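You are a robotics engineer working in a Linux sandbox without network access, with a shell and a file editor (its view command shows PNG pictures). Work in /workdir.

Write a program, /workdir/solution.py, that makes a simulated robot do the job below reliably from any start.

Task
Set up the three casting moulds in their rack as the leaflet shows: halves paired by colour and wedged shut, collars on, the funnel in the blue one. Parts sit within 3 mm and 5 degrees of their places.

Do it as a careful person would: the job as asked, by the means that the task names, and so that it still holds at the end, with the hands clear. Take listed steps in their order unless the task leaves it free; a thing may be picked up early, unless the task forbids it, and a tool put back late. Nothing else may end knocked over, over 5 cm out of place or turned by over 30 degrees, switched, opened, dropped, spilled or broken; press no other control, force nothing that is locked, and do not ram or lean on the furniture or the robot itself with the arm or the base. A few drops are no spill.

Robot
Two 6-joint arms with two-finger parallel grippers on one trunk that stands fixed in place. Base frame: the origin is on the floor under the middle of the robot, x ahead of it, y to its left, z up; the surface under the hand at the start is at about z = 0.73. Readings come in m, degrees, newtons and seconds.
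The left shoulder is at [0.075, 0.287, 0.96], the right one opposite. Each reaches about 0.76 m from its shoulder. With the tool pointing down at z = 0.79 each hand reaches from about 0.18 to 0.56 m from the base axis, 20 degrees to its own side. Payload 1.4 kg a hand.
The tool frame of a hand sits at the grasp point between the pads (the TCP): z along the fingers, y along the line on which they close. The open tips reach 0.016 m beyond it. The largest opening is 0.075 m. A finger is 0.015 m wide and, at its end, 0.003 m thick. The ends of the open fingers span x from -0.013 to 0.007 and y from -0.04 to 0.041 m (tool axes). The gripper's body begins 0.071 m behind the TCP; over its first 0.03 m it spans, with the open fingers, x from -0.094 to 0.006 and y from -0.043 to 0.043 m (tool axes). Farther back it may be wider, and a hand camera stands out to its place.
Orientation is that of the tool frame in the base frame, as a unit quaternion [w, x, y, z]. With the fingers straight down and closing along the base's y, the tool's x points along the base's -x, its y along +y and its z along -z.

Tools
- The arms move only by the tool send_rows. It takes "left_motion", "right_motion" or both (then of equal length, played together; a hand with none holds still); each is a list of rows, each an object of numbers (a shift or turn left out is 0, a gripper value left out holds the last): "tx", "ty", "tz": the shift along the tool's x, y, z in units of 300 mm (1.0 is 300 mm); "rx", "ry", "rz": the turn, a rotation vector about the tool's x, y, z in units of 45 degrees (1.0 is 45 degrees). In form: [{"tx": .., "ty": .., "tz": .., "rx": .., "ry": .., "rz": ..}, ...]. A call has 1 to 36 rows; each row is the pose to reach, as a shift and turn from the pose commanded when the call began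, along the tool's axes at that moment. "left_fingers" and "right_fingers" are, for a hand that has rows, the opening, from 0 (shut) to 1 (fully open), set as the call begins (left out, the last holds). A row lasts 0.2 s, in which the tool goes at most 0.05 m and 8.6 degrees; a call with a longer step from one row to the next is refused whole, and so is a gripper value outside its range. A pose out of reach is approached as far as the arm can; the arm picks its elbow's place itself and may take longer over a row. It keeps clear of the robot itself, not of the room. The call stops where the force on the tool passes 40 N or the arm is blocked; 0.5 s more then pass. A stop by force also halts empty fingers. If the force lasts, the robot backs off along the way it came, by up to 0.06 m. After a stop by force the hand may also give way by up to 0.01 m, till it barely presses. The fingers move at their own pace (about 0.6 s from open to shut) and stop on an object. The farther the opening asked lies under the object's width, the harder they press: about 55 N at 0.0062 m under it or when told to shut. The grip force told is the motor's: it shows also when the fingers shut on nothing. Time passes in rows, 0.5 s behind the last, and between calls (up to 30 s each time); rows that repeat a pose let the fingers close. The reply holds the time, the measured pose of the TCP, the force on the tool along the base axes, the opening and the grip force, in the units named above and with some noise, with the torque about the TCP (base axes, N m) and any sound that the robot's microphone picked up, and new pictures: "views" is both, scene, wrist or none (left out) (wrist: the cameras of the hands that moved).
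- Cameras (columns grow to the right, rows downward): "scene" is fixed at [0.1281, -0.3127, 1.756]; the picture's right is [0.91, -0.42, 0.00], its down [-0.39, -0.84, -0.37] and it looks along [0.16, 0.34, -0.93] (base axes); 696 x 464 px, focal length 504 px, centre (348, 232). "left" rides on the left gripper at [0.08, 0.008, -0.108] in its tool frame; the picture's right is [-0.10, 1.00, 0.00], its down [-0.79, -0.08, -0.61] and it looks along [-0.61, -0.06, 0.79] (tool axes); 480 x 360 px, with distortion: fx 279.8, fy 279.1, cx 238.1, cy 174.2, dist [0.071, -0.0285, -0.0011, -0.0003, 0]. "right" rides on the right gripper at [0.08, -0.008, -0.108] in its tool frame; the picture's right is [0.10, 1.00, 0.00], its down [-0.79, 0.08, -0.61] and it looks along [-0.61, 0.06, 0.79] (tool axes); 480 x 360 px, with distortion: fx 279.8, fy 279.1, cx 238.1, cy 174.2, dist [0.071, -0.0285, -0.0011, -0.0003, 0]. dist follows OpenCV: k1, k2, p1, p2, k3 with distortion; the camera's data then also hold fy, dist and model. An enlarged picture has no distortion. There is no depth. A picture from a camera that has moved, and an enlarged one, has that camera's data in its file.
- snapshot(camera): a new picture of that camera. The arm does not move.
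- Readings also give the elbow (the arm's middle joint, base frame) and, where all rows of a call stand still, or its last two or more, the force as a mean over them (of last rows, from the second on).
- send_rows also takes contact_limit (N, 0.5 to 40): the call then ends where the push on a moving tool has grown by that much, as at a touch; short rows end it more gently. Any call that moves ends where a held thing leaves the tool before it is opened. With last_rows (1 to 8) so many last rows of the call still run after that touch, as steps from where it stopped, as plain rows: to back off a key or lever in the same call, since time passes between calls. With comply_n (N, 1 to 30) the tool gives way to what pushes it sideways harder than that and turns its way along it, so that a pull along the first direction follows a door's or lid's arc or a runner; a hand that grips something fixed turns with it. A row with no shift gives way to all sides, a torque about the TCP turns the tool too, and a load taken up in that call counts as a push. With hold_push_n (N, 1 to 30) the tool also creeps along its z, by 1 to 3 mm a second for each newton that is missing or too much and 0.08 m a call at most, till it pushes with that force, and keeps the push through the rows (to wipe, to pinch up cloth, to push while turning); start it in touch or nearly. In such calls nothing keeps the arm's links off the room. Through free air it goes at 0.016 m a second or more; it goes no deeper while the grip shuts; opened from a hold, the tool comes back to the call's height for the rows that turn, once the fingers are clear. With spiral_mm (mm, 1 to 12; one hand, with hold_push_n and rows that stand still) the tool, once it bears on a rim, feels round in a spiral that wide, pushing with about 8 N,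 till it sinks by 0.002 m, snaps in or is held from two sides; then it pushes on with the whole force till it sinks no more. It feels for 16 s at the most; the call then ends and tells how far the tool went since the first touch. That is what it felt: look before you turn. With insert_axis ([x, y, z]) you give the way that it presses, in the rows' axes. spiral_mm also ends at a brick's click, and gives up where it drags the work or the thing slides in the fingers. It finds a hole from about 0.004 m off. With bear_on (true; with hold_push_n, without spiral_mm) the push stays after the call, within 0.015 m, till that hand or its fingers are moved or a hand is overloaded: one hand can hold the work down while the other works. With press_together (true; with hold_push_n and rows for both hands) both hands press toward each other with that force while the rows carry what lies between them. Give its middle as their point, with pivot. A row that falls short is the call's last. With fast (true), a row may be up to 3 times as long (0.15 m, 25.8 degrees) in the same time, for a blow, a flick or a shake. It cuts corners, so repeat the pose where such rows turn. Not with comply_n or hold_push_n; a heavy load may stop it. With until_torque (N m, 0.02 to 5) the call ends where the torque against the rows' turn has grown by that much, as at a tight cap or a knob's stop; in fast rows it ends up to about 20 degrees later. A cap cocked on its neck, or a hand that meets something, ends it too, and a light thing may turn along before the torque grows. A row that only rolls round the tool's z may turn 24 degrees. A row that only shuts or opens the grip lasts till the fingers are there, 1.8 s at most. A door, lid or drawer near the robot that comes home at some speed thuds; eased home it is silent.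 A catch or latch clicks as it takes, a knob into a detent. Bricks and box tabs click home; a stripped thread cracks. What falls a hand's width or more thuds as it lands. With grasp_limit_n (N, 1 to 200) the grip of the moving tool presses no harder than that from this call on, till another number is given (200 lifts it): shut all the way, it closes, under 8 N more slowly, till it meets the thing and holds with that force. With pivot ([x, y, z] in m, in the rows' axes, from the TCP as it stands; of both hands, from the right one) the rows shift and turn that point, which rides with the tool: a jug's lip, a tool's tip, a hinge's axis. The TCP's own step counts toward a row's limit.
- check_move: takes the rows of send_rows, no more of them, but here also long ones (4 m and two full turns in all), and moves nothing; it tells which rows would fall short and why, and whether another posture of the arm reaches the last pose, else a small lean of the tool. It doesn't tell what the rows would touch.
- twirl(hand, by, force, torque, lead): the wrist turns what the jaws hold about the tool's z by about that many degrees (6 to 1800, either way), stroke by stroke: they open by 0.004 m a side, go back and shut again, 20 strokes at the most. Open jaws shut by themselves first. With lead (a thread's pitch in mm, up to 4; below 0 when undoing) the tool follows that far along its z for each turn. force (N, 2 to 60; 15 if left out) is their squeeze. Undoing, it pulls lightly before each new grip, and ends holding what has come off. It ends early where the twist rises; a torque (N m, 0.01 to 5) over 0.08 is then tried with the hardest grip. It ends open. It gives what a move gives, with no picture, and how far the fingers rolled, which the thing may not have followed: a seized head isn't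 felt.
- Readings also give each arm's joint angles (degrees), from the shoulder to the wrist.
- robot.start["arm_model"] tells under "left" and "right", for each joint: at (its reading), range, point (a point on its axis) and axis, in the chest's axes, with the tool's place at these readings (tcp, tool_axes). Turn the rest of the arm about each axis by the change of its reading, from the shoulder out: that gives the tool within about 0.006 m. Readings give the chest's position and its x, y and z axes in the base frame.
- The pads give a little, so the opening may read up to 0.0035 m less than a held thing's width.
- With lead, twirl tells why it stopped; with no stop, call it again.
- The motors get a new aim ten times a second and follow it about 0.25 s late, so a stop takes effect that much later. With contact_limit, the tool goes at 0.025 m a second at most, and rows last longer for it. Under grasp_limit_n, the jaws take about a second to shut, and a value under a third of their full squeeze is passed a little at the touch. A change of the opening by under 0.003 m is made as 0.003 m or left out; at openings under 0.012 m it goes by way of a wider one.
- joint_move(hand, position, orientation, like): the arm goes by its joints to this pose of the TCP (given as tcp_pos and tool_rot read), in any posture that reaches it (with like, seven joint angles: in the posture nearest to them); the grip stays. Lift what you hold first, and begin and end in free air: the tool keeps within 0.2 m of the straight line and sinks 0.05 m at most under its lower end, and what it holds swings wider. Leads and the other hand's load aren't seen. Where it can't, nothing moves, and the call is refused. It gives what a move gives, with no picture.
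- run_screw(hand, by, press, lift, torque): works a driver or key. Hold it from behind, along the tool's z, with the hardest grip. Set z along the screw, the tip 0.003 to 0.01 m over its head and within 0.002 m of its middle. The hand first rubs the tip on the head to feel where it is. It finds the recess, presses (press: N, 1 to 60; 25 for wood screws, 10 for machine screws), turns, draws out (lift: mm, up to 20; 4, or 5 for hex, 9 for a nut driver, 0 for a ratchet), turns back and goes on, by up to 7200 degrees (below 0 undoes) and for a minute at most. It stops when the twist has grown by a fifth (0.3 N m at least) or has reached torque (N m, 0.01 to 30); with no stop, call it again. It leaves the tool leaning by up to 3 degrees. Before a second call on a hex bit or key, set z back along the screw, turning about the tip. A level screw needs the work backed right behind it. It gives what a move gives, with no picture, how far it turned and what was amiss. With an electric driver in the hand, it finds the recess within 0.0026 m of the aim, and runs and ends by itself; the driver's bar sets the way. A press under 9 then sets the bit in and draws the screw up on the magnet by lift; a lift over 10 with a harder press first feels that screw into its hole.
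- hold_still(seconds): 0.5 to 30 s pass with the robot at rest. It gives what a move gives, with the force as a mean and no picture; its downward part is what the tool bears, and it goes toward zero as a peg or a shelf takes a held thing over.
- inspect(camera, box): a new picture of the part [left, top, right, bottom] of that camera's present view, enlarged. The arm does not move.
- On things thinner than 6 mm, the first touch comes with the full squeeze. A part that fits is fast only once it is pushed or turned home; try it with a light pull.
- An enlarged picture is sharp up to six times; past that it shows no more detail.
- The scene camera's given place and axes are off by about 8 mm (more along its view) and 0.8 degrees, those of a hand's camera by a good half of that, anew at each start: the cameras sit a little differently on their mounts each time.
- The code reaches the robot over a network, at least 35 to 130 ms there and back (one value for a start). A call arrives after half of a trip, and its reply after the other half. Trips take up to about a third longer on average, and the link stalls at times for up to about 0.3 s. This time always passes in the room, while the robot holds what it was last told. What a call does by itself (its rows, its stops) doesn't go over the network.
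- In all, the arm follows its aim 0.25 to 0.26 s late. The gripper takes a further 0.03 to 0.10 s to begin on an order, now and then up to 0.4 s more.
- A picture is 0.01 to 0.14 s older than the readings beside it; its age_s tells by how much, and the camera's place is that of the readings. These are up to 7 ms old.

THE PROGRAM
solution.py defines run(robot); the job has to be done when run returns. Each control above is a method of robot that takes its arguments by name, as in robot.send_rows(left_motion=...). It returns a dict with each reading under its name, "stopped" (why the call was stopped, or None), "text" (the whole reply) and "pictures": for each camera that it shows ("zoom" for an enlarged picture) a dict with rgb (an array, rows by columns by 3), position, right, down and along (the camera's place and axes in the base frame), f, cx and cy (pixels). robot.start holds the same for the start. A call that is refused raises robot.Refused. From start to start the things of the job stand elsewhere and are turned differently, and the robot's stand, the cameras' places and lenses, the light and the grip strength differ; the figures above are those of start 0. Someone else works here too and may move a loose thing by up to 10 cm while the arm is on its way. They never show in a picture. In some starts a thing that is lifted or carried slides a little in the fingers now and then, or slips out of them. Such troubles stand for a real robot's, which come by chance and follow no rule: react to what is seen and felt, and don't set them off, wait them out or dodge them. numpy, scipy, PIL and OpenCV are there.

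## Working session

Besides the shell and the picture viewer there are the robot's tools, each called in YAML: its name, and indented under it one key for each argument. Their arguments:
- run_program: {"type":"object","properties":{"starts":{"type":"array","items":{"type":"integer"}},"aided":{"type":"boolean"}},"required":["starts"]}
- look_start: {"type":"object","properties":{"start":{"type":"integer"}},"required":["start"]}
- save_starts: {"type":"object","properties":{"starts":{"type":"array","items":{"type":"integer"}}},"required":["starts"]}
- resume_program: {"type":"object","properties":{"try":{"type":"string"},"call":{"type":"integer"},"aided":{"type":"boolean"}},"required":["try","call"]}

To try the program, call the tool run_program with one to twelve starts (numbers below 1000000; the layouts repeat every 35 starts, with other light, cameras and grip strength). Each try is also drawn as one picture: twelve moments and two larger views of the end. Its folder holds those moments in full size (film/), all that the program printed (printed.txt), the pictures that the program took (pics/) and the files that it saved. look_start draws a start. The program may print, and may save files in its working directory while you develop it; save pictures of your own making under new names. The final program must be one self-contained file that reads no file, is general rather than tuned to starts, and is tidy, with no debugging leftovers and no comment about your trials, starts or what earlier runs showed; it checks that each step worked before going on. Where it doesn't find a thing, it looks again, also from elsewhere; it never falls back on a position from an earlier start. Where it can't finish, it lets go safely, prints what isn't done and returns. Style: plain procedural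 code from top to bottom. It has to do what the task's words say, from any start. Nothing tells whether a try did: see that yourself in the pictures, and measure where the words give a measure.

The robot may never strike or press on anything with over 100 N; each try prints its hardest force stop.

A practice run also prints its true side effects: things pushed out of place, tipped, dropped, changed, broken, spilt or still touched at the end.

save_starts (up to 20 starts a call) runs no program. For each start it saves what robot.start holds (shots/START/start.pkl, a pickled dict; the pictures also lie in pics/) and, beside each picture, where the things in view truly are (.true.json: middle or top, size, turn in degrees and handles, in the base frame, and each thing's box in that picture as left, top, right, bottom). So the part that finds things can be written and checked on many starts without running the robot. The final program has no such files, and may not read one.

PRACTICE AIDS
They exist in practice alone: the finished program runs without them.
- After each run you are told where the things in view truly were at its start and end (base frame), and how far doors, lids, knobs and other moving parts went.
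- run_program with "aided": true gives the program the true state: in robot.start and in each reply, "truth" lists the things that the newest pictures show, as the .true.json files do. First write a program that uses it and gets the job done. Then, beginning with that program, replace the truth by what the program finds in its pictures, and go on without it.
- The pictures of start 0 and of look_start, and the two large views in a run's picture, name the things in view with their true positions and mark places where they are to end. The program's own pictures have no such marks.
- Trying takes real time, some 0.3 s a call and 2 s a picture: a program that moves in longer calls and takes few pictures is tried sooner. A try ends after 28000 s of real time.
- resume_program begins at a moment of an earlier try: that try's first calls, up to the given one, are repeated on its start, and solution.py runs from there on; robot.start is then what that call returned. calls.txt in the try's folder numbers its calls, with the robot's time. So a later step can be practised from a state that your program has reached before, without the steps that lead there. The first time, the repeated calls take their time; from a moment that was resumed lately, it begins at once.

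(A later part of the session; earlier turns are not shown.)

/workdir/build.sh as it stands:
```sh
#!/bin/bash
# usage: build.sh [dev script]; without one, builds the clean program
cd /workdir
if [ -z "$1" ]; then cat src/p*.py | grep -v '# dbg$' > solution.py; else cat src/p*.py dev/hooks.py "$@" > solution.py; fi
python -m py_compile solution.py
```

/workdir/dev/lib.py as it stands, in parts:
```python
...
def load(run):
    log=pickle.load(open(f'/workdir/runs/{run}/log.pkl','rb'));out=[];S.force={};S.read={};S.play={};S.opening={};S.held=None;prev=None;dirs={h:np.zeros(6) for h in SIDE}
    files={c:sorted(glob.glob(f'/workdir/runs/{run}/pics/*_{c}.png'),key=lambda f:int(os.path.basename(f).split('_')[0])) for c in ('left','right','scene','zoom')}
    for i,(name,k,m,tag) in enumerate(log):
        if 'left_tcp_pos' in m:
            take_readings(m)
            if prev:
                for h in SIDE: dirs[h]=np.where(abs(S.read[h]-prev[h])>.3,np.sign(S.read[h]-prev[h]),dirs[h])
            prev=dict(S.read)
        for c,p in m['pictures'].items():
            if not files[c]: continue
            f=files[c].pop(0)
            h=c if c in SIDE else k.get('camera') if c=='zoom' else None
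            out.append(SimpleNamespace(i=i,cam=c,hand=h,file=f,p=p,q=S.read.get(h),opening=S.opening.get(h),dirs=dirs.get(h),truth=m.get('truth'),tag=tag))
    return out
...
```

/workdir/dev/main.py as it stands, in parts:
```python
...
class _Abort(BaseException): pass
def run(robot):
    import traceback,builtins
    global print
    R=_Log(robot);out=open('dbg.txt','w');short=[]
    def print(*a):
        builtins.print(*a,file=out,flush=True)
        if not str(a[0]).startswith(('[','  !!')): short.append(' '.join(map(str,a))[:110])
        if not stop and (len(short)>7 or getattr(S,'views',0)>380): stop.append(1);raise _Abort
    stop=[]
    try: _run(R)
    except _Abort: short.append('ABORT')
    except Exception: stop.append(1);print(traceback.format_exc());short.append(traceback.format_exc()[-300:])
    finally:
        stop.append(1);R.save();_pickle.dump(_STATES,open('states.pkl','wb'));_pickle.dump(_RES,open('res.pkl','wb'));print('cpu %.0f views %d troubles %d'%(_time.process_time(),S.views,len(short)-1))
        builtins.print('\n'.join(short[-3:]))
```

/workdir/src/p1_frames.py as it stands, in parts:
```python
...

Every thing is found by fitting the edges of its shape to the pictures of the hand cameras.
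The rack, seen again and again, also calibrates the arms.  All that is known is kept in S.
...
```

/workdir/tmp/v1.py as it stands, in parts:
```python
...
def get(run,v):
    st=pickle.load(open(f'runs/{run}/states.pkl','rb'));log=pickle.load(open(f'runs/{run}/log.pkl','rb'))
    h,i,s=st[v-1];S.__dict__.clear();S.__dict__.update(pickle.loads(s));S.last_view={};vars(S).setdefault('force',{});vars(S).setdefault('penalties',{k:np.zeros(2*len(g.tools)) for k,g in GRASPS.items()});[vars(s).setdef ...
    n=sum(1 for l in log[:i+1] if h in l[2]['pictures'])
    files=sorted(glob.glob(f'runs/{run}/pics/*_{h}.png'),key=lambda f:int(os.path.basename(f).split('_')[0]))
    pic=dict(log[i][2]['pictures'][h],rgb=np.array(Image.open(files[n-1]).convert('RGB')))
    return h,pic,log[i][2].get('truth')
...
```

```bash
cd /workdir && cat > tmp/replay.py <<'E'
# usage: replay.py srcdir run out : plays the logged replies to a program and records its calls
import sys,glob,os,pickle,numpy as np,time
from PIL import Image
src,run,out=sys.argv[1:4]
code=''.join(l for f in sorted(glob.glob(src+'/p*.py')) for l in open(f) if not l.rstrip().endswith('# dbg'))
G={};exec(compile(code,'sol','exec'),G)
log=pickle.load(open(f'runs/{run}/log.pkl','rb'))
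files={h:sorted(glob.glob(f'runs/{run}/pics/*_{h}.png'),key=lambda f:int(os.path.basename(f).split('_')[0])) for h in ('left','right')}
class End(BaseException): pass
def reply(i):
    m=dict(log[i][2],text='');m['pictures']={c:dict(p,rgb=np.array(Image.open(files[c].pop(0)).convert('RGB'))) for c,p in m['pictures'].items() if c in files};return m
class R:
    class Refused(Exception): pass
    start=reply(0);calls=[]
    def __getattr__(s,name):
        def f(**k):
            i=len(s.calls)+1
            if i>=len(log) or log[i][0]!=name or k.get('camera')!=log[i][1].get('camera'): raise End
            s.calls.append((name,k));return reply(i)
        return f
r=R()
try: G['run'](r)
except End: pass
print(src,run,len(r.calls),'of',len(log)-1,'cpu %.0f'%time.process_time());pickle.dump(r.calls,open(out,'wb'))
E
cat > tmp/cmp.py <<'E'
import pickle,sys,numpy as np
a,b=(pickle.load(open(f,'rb')) for f in sys.argv[1:3])
def flat(x): return [x] if isinstance(x,(int,float)) else [] if isinstance(x,str) else [v for y in (x.values() if isinstance(x,dict) else x) for v in flat(y)]
worst=0
for i,(x,y) in enumerate(zip(a,b)):
    u,v=flat(x[1]),flat(y[1])
    d=np.abs(np.subtract(u,v)).max(initial=0) if len(u)==len(v) else 9
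    if d>1e-4: print('differs at',i+1,d);break
    worst=max(worst,d)
else: print('same',len(a),len(b),worst)
E
export OMP_NUM_THREADS=1; python tmp/replay.py tmp/src_030 027_start104 tmp/ra.pkl & python tmp/replay.py src 027_start104 tmp/rb.pkl; wait; python tmp/cmp.py tmp/ra.pkl tmp/rb.pkl
```

```text
All three moulds are set up.
tmp/src_030 027_start104 533 of 533 cpu 172
All three moulds are set up.
src 027_start104 533 of 533 cpu 175
same 533 533 7.494005416219807e-16
```

```bash
cd /workdir && ./build.sh && wc -l solution.py src/*.py && python -c "import ast;ast.parse(open('solution.py').read())" && ls runs | tail -20
```

```text
  2333 solution.py
   147 src/p1_frames.py
   249 src/p2_shapes.py
   247 src/p3_vision.py
   277 src/p4_motion.py
   522 src/p5_seeing.py
   376 src/p6_planning.py
   531 src/p7_handling.py
  4682 total
026_start38
026_start40
026_start42
026_start51
026_start52
026_start54
026_start61
027_start104
027_start79
027_start81
027_start82
027_start83
027_start86
027_start88
027_start95
027_start98
027_start99
028_start86
029_start86
030_start86
```

```bash
cd /workdir && cat src/p7_handling.py
```

```text
# ---------------------------------------------------------------- picking and placing

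def is_seen(part, view):
    return part.seen_in == view.number and any(part is other for other in S.parts)


def same_turn(part, pose, like):
    """A round part may be taken as turned any way about its axis: the way nearest to like."""
    if not SHAPES[part.kind].axial:
        return pose
    return pose @ turn("z", heading(inverse(pose) @ like))


def posture_for(hand, tool):
    q = joints_for(hand, tool)
    if joint_room(as_read(hand, q)) < 0.5:
        raise Trouble(f"the {hand} arm does not reach there")
    return q


def settle_at(hand, tool, back):
    """Brings the tool to a pose close by.  The joints stick, so it first draws back and then takes a run at it."""
    goal, now = posture_for(hand, tool), joints_now(hand)
    away = posture_for(hand, back @ tool) - goal
    away = np.where(abs(away) > 0.8, away, np.where(abs(away) > 0.25, np.sign(away), np.sign(now - goal)) * 0.8)
    away[abs(now - goal) + abs(posture_for(hand, back @ tool) - goal) < 0.08] = 0
    send(hand, [aim_for(hand, goal + away, now)] * 2 + [aim_for(hand, goal, goal + away)] * 2, 0.008)
    _note("settle", hand, tool)  # dbg
    expect_at(hand, tool)
    S.trim[hand] += 0.4 * np.clip(goal - joints_now(hand), -0.6, 0.6)


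def pick(move):
    """Closes in on a part, looking again on the way, and lifts it.  False if it is no longer where it was."""
    part, hand, opening = move.part, move.hand, opening_for(move.width)
    planned = S.bench.pose @ move.start
    tool = planned @ move.entry
    S.penalties[part.kind][max(0, move.number - 1):move.number + 2] += 0.8
    standoff = free_run(hand, tool, -tool[:3, 2], opening, obstacles(part))
    travel(hand, posture_for(hand, tool @ shift(z=-standoff)), opening)
    for back in (min(0.035, standoff - 0.012), 0.0):
        view = look(hand)
        if not any(part is other for other in S.parts) or part.misses:
            part.eyes = part.eyes[:1]
            return False
        pose = same_turn(part, part.fit.pose if is_seen(part, view) else part.pose, planned)
        change = change_between(planned, pose, SHAPES[part.kind].middle)
        tool = pose @ move.entry
        q = joints_for(hand, np.array([tool, tool @ shift(z=-back)]))
        gap = arm_gaps(hand, q[0], opening, obstacles(part)) if joint_room(as_read(hand, q)).min() > 0.5 else -1.0
        _pick(move, back, is_seen(part, view), change, gap)  # dbg
        if length(change[3:]) > 0.015 or length(change[:3]) > 0.2 or gap < -0.003:
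            return False
        glide(hand, tool @ shift(z=-back), 0.012)
        come_to_rest(hand)
        expect_at(hand, tool @ shift(z=-back))
    if length((tool_now(hand) - tool)[:3, 3]) > 0.004:
        glide(hand, tool, 0.004)
        come_to_rest(hand)
    set_fingers(hand, 0, grasp_limit_n=SQUEEZE[part.kind])
    send(hand, [S.aim[hand]] * 3)
    _gripped(move)  # dbg
    if abs(S.opening[hand] + 0.001 - move.width) > 0.005:
        raise Trouble(f"the fingers did not close on the {part.kind} as planned")
    part.hand, part.width, part.grip, S.held = hand, S.opening[hand], inverse(move.grasp), part
    glide(hand, shift(z=free_run(hand, tool, (0, 0, 1), move.width, obstacles(part))) @ tool_now(hand))
    check_hold(hand)
    return True


def check_hold(hand):
    """Looks at the held part; it is a Trouble if it has slipped out."""
    if S.opening[hand] < S.held.width - 0.006:
        raise Trouble(f"the {S.held.kind} slipped from the fingers")
    return look(hand)


def seat_in_view(view, step, end):
    """Where the held part has to go, as it appears in a view: parts follow the ones that they sit on.
    The rounded edges of a collar make it look smaller than it is, and so farther away."""
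    bench = S.bench.pose if view.bench is None else view.bench
    seat = bench @ end

    def appears(name):
        part = step_of(name, step.colour).part
        return part.fit.pose if is_seen(part, view) and part.fit.weakest > 0.3 else bench @ on_bench(part.pose)

    if step is None or step.name == "back half":
        return seat
    if step.name == "front half":
        side = (inverse(bench) @ appears("back half"))[1, 3] - end[1, 3]
        return bench @ shift(0, np.clip(0.5 * side, -0.0006, 0.0006)) @ end
    if step.name == "wedge":
        face = place_of(inverse(bench) @ appears("front half"), (-0.014, 0, 0.07))[0]
        return bench @ shift(max(face - 0.0025, (face - 0.0285) / 2) - end[0, 3]) @ end
    if step.name == "collar":
        hole = np.mean([place_of(appears(name), (0.014, 0, 0.085)) for name in ("back half", "front half")], 0)
        too_far = 0.0034 * unit(seat[:3, 3] - view.camera[:3, 3])
        return shift(*(0.85 * (hole - seat[:3, 3]) + too_far)[:2]) @ seat
    return shift(*0.4 * (place_of(appears("collar"), (0, 0, 0.026)) - seat[:3, 3])[:2]) @ seat


def error_to(part, pose):
    """How far the held part is from a pose: its turn in degrees, and the shift of its origin along the bench's axes."""
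    change = change_between(part.pose, same_turn(part, pose, part.pose), (0, 0, 0))
    return np.degrees(length(change[:3])), change[3:] @ S.bench.pose[:3, :3]


def tool_for(part, pose, like):
    return same_turn(part, pose, like) @ inverse(part.grip)


def along_bench(x, z):
    return shift(*S.bench.pose[:3, 0] * x + (0, 0, z))


# For each kind of seat: the level of its mouth, the play allowed there in x and y, and the offsets
# in x that keep the part off its neighbours: at the mouth, a little above it and high above it.
SEATS = {
    "back half": (RIB_Z, (0.0018, 0.0007), (-0.003, -0.006, -0.006)),
    "front half": (RIB_Z, (0.0012, 0.0007), (-0.005, -0.006, -0.0085)),
    "wedge": (0.062, (0.0012, 0.001), (0, -0.008, -0.008)),
    "collar": (MOULD_Z, (0.0007, 0.0007), (0, 0, 0)),
    "funnel": (0.123, (0.001, 0.001), (0, 0, 0)),
    "holder": (0.024, (0.0015, 0.0015), (0, 0, 0)),
    "board": (0.008, (0.004, 0.004), (0, 0, 0)),
}
TRIAL_SPOTS = ((0, 0), (1, 0), (-1, 0), (0, 1), (0, -1), (2, 0), (-2, 0), (0, 0))


def find_seat(move, step):
    return seat_in_view(check_hold(move.hand), step, move.end)


def line_up(move, step, seat, hover, play):
    """Brings the held part to a point over its seat, correcting until the picture shows it there."""
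    part, hand = move.part, move.hand
    for attempt in range(6):
        settle_at(hand, tool_for(part, hover @ seat, S.bench.pose @ move.end), shift(z=0.006))
        seat = find_seat(move, step)
        angle, error = error_to(part, hover @ seat)
        _lined(step, angle, *error)  # dbg
        if (abs(error[:2]) < np.array(play) * (1 + 0.2 * attempt)).all() and angle < 2.5:
            break
    return seat


def seat_name(move, step):
    stands = move.end[2, 2] > 0.99
    return step.name if step else "holder" if stands and move.part.kind in ("wedge", "funnel") else "board"


def sink(hand, depth):
    """Lowers the tool in short stages, and stops where it is held up."""
    goal = shift(z=-depth) @ tool_now(hand)
    for above in np.linspace(depth, 0, 2 + int(abs(depth) / 0.016))[1:]:
        glide(hand, shift(z=above) @ goal, 0.005)
        if (tool_now(hand) - goal)[2, 3] > above + 0.005:
            return


def lower_into_seat(move, step):
    """Lines the held part up over its seat and lowers it; where it catches, lifts it and tries again."""
    part, hand, like = move.part, move.hand, S.bench.pose @ move.end
    mouth, play, (offset, narrow, wide) = SEATS[seat_name(move, step)]
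    bottom = transform(move.end, SHAPES[part.kind].corners)[:, 2].min()
    mouth = max(mouth, bottom + 0.008)
    height, top = mouth + 0.006 - bottom, max(mouth + 0.04, MOULD_Z + 0.015) - bottom
    if not step:
        top = min(top, free_run(hand, tool_for(part, like, like), (0, 0, 1), move.width, obstacles(part)))
        height = min(height, top)
    travel(hand, posture_for(hand, tool_for(part, along_bench(wide, top) @ like, like)))
    seat = find_seat(move, step)
    if part.kind == "wedge" and step:
        lowest = step.pose[2, 3] + 0.004 - move.end[2, 3]
        rise = min([z for z in np.arange(lowest, 0.02, 0.002) if room_at(move, shift(z=z) @ seat) > 0.002], default=0)
        move.end, height, seat = shift(z=rise) @ move.end, height - rise, shift(z=rise) @ seat
    if room_at(move, seat) < -0.002:
        raise Trouble(f"the {part.kind} sits badly in the fingers")
    for aside, level in ((wide, top - 0.01), (narrow, height + 0.012)):
        if height < level < top:
            tool = tool_for(part, along_bench(aside, level) @ seat, like)
            glide(hand, tool, 0.012)
            expect_at(hand, tool)
    towards = turn("z", heading(tool_now(hand) @ DOWN))
    for attempt, spot in enumerate(TRIAL_SPOTS):
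        aside = shift(*towards[:3, :2] @ np.multiply(spot, min(play) + 0.0003))
        seat = line_up(move, step, seat, aside @ along_bench(offset, height), play)
        stop_short = 0.002 if offset else -0.001 if step else -0.003
        sink(hand, -error_to(part, seat)[1][2] - stop_short)
        seat = find_seat(move, step)
        error = error_to(part, seat)[1]
        _lowered(step, error_to(part, seat)[0], *error)  # dbg
        if -error[2] < (max(0.004, min(0.006, height - 0.01) + stop_short) + 0.0003 * attempt if step else 0.011):
            return seat
        glide(hand, shift(z=0.008) @ tool_now(hand), 0.008)
    raise Trouble(f"the {part.kind} does not go into its seat")


def room_at(move, pose):
    """The room round the hand, shut and opened, when the held part is at a pose."""
    q = posture_for(move.hand, tool_for(move.part, pose, S.bench.pose @ move.end))
    openings = (move.width - 0.002, opening_for(move.width))
    return min(arm_gaps(move.hand, q, opening, obstacles(move.part)) for opening in openings)


def let_go(hand):
    """Opens the fingers a little and draws the hand back along them."""
    S.held = None
    set_fingers(hand, S.opening[hand] + PLAY_ROOM - 0.002, grasp_limit_n=200)
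    tool = tool_now(hand)
    distance = free_run(hand, tool, -tool[:3, 2], S.opening[hand], TRUNK + solids_of([S.bench]))
    back_away(hand, min(distance, SHORT_RUN), 0.008)
    if distance > SHORT_RUN + 0.005:
        glide(hand, tool @ shift(z=-distance))


def doubt(part):
    """Widens the belief about a part that has been touched."""
    in_slot = part.kind == "wedge" and part.step
    angles, shifts = ((5, 1.5, 1.5), (0.0015, 0.003, 0.005)) if in_slot else ([2.5] * 3, [0.0025] * 3)
    part.spread, part.misses, part.checks = np.linalg.inv(belief(angles, shifts, S.bench.pose)), 0, 0


def set_down(move, step):
    """Sets the held part down.  A half is pushed against the back on its last way down, a wedge is centred."""
    part, hand = move.part, move.hand
    seat = lower_into_seat(move, step)
    if step and part.kind == "half":
        for height, push in ((0.001, 2), (-0.001, 4)):
            x, _, z = error_to(part, seat)[1]
            glide(hand, along_bench(x, z + height) @ tool_now(hand), 0.003, push * S.bench.pose[:3, 0])
            _pushed(hand, step, move)  # dbg
    for _ in range(4 if step and part.kind in ("wedge", "funnel") else 0):
        x, y, _ = error_to(part, seat)[1]
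        if np.hypot(x * (part.kind == "funnel"), y) < 0.001:
            break
        glide(hand, shift(*S.bench.pose[:3, :2] @ (x, y)) @ tool_now(hand), 0.003)
        seat = find_seat(move, step)
        _lowered(step, error_to(part, seat)[0], *error_to(part, seat)[1])  # dbg
    relax(hand)
    end = shift(z=0.005) @ step.pose if step and part.kind == "wedge" else move.end
    part.pose = same_turn(part, S.bench.pose @ end, part.pose)
    if step:
        step.part, part.step, step.presses = part, step, 0
    doubt(part)
    let_go(hand)
    look(hand)


def bring_fingertips(hand, lean, part, find_spot, opening=0.0):
    """Looks at a part from above a spot on it, and brings the fingertips close over that spot."""
    tool = shift(*find_spot(part)) @ lean
    height = free_run(hand, tool, (0, 0, 1), OPEN, obstacles(part))
    travel(hand, posture_for(hand, shift(z=max(height, 0.06)) @ tool), OPEN if height > 0.06 else 0.03)
    view = look(hand)
    if part.misses and not part.step:
        raise Trouble(f"the {part.kind} is not where it was")
    spot = find_spot(SimpleNamespace(kind=part.kind, pose=part.fit.pose) if is_seen(part, view) else part)
    set_fingers(hand, opening)
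    glide(hand, shift(*spot + (0, 0, 0.02)) @ lean)
    settle_at(hand, shift(*spot + (0, 0, 0.012)) @ lean, shift(z=0.006))
    return spot


def lift_fingertips(hand, part):
    relax(hand)
    tool = tool_now(hand)
    glide(hand, shift(z=0.025) @ tool, 0.008)
    glide(hand, shift(z=0.06) @ tool)
    if arm_gaps(hand, joints_now(hand), OPEN, obstacles(part)) > 0.005:
        set_fingers(hand, OPEN)
    look(hand)


def slide(plan):
    """Slides a lying wedge along the board.  Fingertips that draw it keep up their pressure, until they slip off."""
    wedge, hand = plan.part, plan.hand
    find_spot = (lambda part: behind(part, plan.way)) if plan.pushed else top_of
    spot = bring_fingertips(hand, plan.lean, wedge, find_spot, PUSH_OPENING * plan.pushed)
    touching = shift(*spot - (0, 0, 0.005)) @ plan.lean
    glide(hand, touching, 0.004)
    start, press, ways = tool_now(hand), 8.0, [np.zeros(3)]
    for leg in plan.legs:
        ways += list(np.linspace(ways[-1], leg, 1 + int(np.ceil(length(leg - ways[-1]) / 0.015)))[1:])
    for previous, way in zip(ways, ways[1:]):
        rise = (tool_now(hand) - start)[2, 3]
        if plan.pushed:
            glide(hand, shift(*way) @ touching, 0.005)
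            expect_at(hand, shift(*way) @ touching)
        elif rise > -0.0025:
            glide(hand, shift(*way + (0, 0, rise)) @ start, 0.005, 5 * unit(way - previous) - (0, 0, press))
            press = np.clip(press + 0.7 * (5 - S.force[hand][2]), 7, 13)
        _pressed(hand, spot, (tool_now(hand) - start)[2, 3] * 1e3)  # dbg
    wedge.pose = shift(*plan.way) @ wedge.pose
    wedge.spread, wedge.eyes = np.linalg.inv(belief((1, 1, 15), (0.008, 0.008, 0.001))), []
    lift_fingertips(hand, wedge)


def head_of(wedge):
    return place_of(wedge.pose, (-0.0105, 0, 0.07))


def press_wedge(step):
    """Pushes a wedge home with the closed fingertips."""
    wedge = step.part
    touch = plan_touch([head_of(wedge) - (0, 0, 0.004)], obstacles(wedge))
    if not touch:
        raise Trouble("no way to press the wedge")
    hand, lean = touch
    spot = bring_fingertips(hand, lean, wedge, head_of)
    for push in (4, 8, 14, 20):
        spot[2] = min(spot[2], place_of(tool_now(hand), FINGERTIP)[2])
        glide(hand, shift(*spot - (0, 0, 0.001)) @ lean, 0.004, (0, 0, -push))
        _pressed(hand, spot, push)  # dbg
    step.presses += 1
    wedge.pose = S.bench.pose @ shift(0, on_bench(wedge.pose)[1, 3] - step.pose[1, 3]) @ step.pose
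    for name in ("back half", "front half", "wedge"):
        doubt(step_of(name, step.colour).part)
    lift_fingertips(hand, wedge)


# ---------------------------------------------------------------- checking and mending

# How far a part may be off its place: in x, y and z, and in degrees.
LIMITS = {
    "back half": (0.004, 0.003, 0.004, 6),
    "front half": (0.004, 0.003, 0.004, 6),
    "loose wedge": (0.008, 0.0022, 0.04, 6),
    "wedge": (0.0035, 0.0027, 0.004, 4.5),
    "collar": (0.003, 0.003, 0.003, 4.5),
    "funnel": (0.0025, 0.0025, 0.0035, 4.5),
}


def misplacement(step):
    """A placed part's errors and their uncertainties, as shares of its limits."""
    part = step.part
    change = change_between(step.pose, same_turn(part, on_bench(part.pose), step.pose), SHAPES[part.kind].middle)
    axes = np.kron(np.eye(2), S.bench.pose[:3, :3])
    unsure = np.sqrt(np.diag(axes.T @ part.spread @ axes)) * (1, 1, not SHAPES[part.kind].axial, 1, 1, 1)
    if SHAPES[part.kind].axial:
        change[3:5] = length(change[3:5])
    *shifts, angle = LIMITS["loose wedge" if part.kind == "wedge" and not step.presses else step.name]
    limits = np.r_[[np.radians(angle)] * 3, shifts] * (1 + 0.1 * step.redone)
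    return abs(change) / limits, unsure / limits


def check_step(step):
    """Looks at a placed part until it is clear whether it sits in its place."""
    part = step.part
    for looks in range(4):
        if looks:
            look_at_part(part)
        if step.part is None:
            return False
        error, unsure = misplacement(step)
        _done(step, error, unsure)  # dbg
        if not part.misses and ((error + unsure).max() < 1 or (error - 2 * unsure).max() > 1 and looks > 1):
            break
    return error.max() < 1 and is_sure(part)


def take_back(step):
    """Opens a step again whose part is misplaced or is found elsewhere; False if there is no way to do better."""
    part, S.upset = step.part, True
    if part and not is_sure(part):
        survey([part.kind], 12)
        if step.part and not is_sure(part) and is_complete(part.kind):
            forget(part)
    elif part and step.redone < 4 and np.isfinite(plan_move(part, goal_of(step), True).cost):
        reopen(step)
    return step.part is None


def put_aside(part):
    """Puts the held part down at a free place, if need be just as it sits in the fingers."""
    hand, goal = part.hand, any_wayside(part)
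    grasp = SimpleNamespace(tools=inverse(part.grip)[None], widths=np.array([part.width]))
    hanging = turn("z", np.arange(0, 360, 30)) @ DOWN @ part.grip
    hanging = shift(z=-transform(hanging[0], SHAPES[part.kind].corners)[:, 2].min()) @ hanging
    poses = np.concatenate([S.bench.pose @ shift(*spot) @ hanging for spot in free_spots(part)[:5]])
    places = [goal, SimpleNamespace(poses=poses, costs=5 + S.random.rand(len(poses)))]
    costs, numbers = best_access(grasp, places, obstacles(part), 0.001, [hand])
    if not np.isfinite(costs).any():
        raise Trouble(f"no free place for the {part.kind}")
    end = places[costs.argmin()].poses[numbers[costs.argmin(), 0]]
    set_down(SimpleNamespace(part=part, hand=hand, width=part.width, end=on_bench(end)), None)


def doubt_steps(reach):
    """Has those placed parts checked again that lie within this distance of a hand."""
    hands = np.array([tool_now(hand)[:3, 3] for hand in SIDE])
    for step in S.steps:
        if step.part and not step.firm and length(hands - middle_of(step.part)).min() < reach:
            step.done = False
            doubt(step.part)


def free_hands():
    """After a trouble: puts down what is still held and takes the hands out of the things."""
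    for attempt in range(5):
        try:
            take_readings(S.robot.hold_still(seconds=1.0))
            if S.held and (S.opening[S.held.hand] < 0.004 or attempt == 4):
                forget(S.held)
                S.held, S.upset = None, True
            for hand in SIDE:
                near = obstacles(held_by(hand)) + [moved_solid(S.bench.pose, LOOSE_ZONE)]
                if held_by(hand):
                    if ball_gaps(transform(S.held.pose, outer_points(S.held.kind)), 0.0, near) < 0.01:
                        glide(hand, shift(z=0.05) @ tool_now(hand), 0.01)
                    look(hand)
                    put_aside(S.held)
                elif attempt == 4 or arm_gaps(hand, joints_now(hand), S.opening[hand], near) < 0.005:
                    let_go(hand)
            return
        except Trouble as trouble:
            print(trouble)


# ---------------------------------------------------------------- the job

def title(step):
    return f"{step.name} of the {COLOUR_NAMES[step.colour]} mould"


def start_state(robot):
    """Sets up what is known of the arms, of the things and of the job."""
    S.robot, S.random = robot, np.random.RandomState(0)
    S.read, S.play, S.opening, S.force = {}, {}, {}, {}
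    S.offset, S.trim = ({hand: np.zeros(6) for hand in SIDE} for _ in range(2))
    S.mount, S.mount_support = {hand: camera_mount(hand) for hand in SIDE}, dict.fromkeys(SIDE, 0.0)
    S.views, S.last_view, S.finger_mask, S.sightings = 0, {}, {}, []
    S.bench, S.leaflet, S.held, S.parts, S.upset = None, None, None, [], False
    S.interest, S.steps = np.where(ON_BOARD, 1.0, 0.3), leaflet_steps()
    S.penalties = {kind: np.zeros(2 * len(grasps.tools)) for kind, grasps in GRASPS.items()}
    take_readings(robot.start)
    S.aim, S.aim_known = dict(S.read), dict.fromkeys(SIDE, False)


def next_step():
    """The first step that is open, leaving out a mould on which an earlier step has failed for good."""
    failed = []
    for step in S.steps:
        if not step.done and step.colour not in failed:
            if step.tries <= 12:
                return step
            failed.append(step.colour)
    return None


def look_again(step):
    """There is no move for a step: the parts for it and their neighbours may not lie as they seemed to."""
    parts = candidates(step) + in_the_seat(step)
    print(f"{title(step)}: " + (f"no way to take a {step.kind}" if parts else f"no {step.kind} found"))
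    step.tries += 1
    near = [other for other in S.parts
            if not other.step and any(length(middle_of(other) - middle_of(part)) < 0.08 for part in parts)]
    S.upset = True
    forget(*near)


def work_on(step):
    """One go at a step: brings its part there if need be, and checks it."""
    if step.part is None:
        step.tries += 1
        survey(COUNTS, 8)
        if not candidates(step):
            survey([step.kind], 16)
        move = choose_move(step)
        if move is None:
            return look_again(step)
        _move(step, move)  # dbg
        if move.legs is not None:
            return slide(move)
        if not pick(move):
            return back_away(move.hand, 0.06)
        set_down(move, step if move.final else None)
        if not move.final:
            return
    verdict = check_step(step)
    while step.kind == "wedge" and step.part and step.presses < 3 and (stands_high(step) if step.presses else verdict):
        press_wedge(step)
        verdict = check_step(step)
    if not verdict:
        print(f"{title(step)}: not in its place")
        if take_back(step):
            return
        if step.kind == "wedge" and not step.presses:
            return press_wedge(step)
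    step.done, step.good = True, verdict
    S.penalties[step.kind] *= 0
    for name in ("back half", "front half", "wedge") if step.kind == "wedge" else ():
        step_of(name, step.colour).firm = True


def stands_high(step):
    return on_bench(step.part.pose)[2, 3] > step.pose[2, 3] + 0.0028


def work_through_steps():
    """Works on the open steps in their order, and after a trouble gets ready for another go."""
    while step := next_step():
        try:
            work_on(step)
        except Trouble as trouble:
            print(f"{title(step)}: {trouble}")
            step.tries += step.part is not None
            doubt_steps(0.1)
            free_hands()


def run(robot):
    """Finds everything, does the steps, checks once more what is not wedged fast, and takes the hands away."""
    start_state(robot)
    try:
        get_bearings()
        survey(COUNTS, 24)
        _surveyed()  # dbg
        work_through_steps()
        doubt_steps(np.inf)
        work_through_steps()
        for hand in SIDE:
            travel(hand, PARKED)
    except Trouble as trouble:
        print(trouble)
    undone = [title(step) for step in S.steps if not (step.done and step.good)]
    print("Not done: " + ", ".join(undone) if undone else "All three moulds are set up.")
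```

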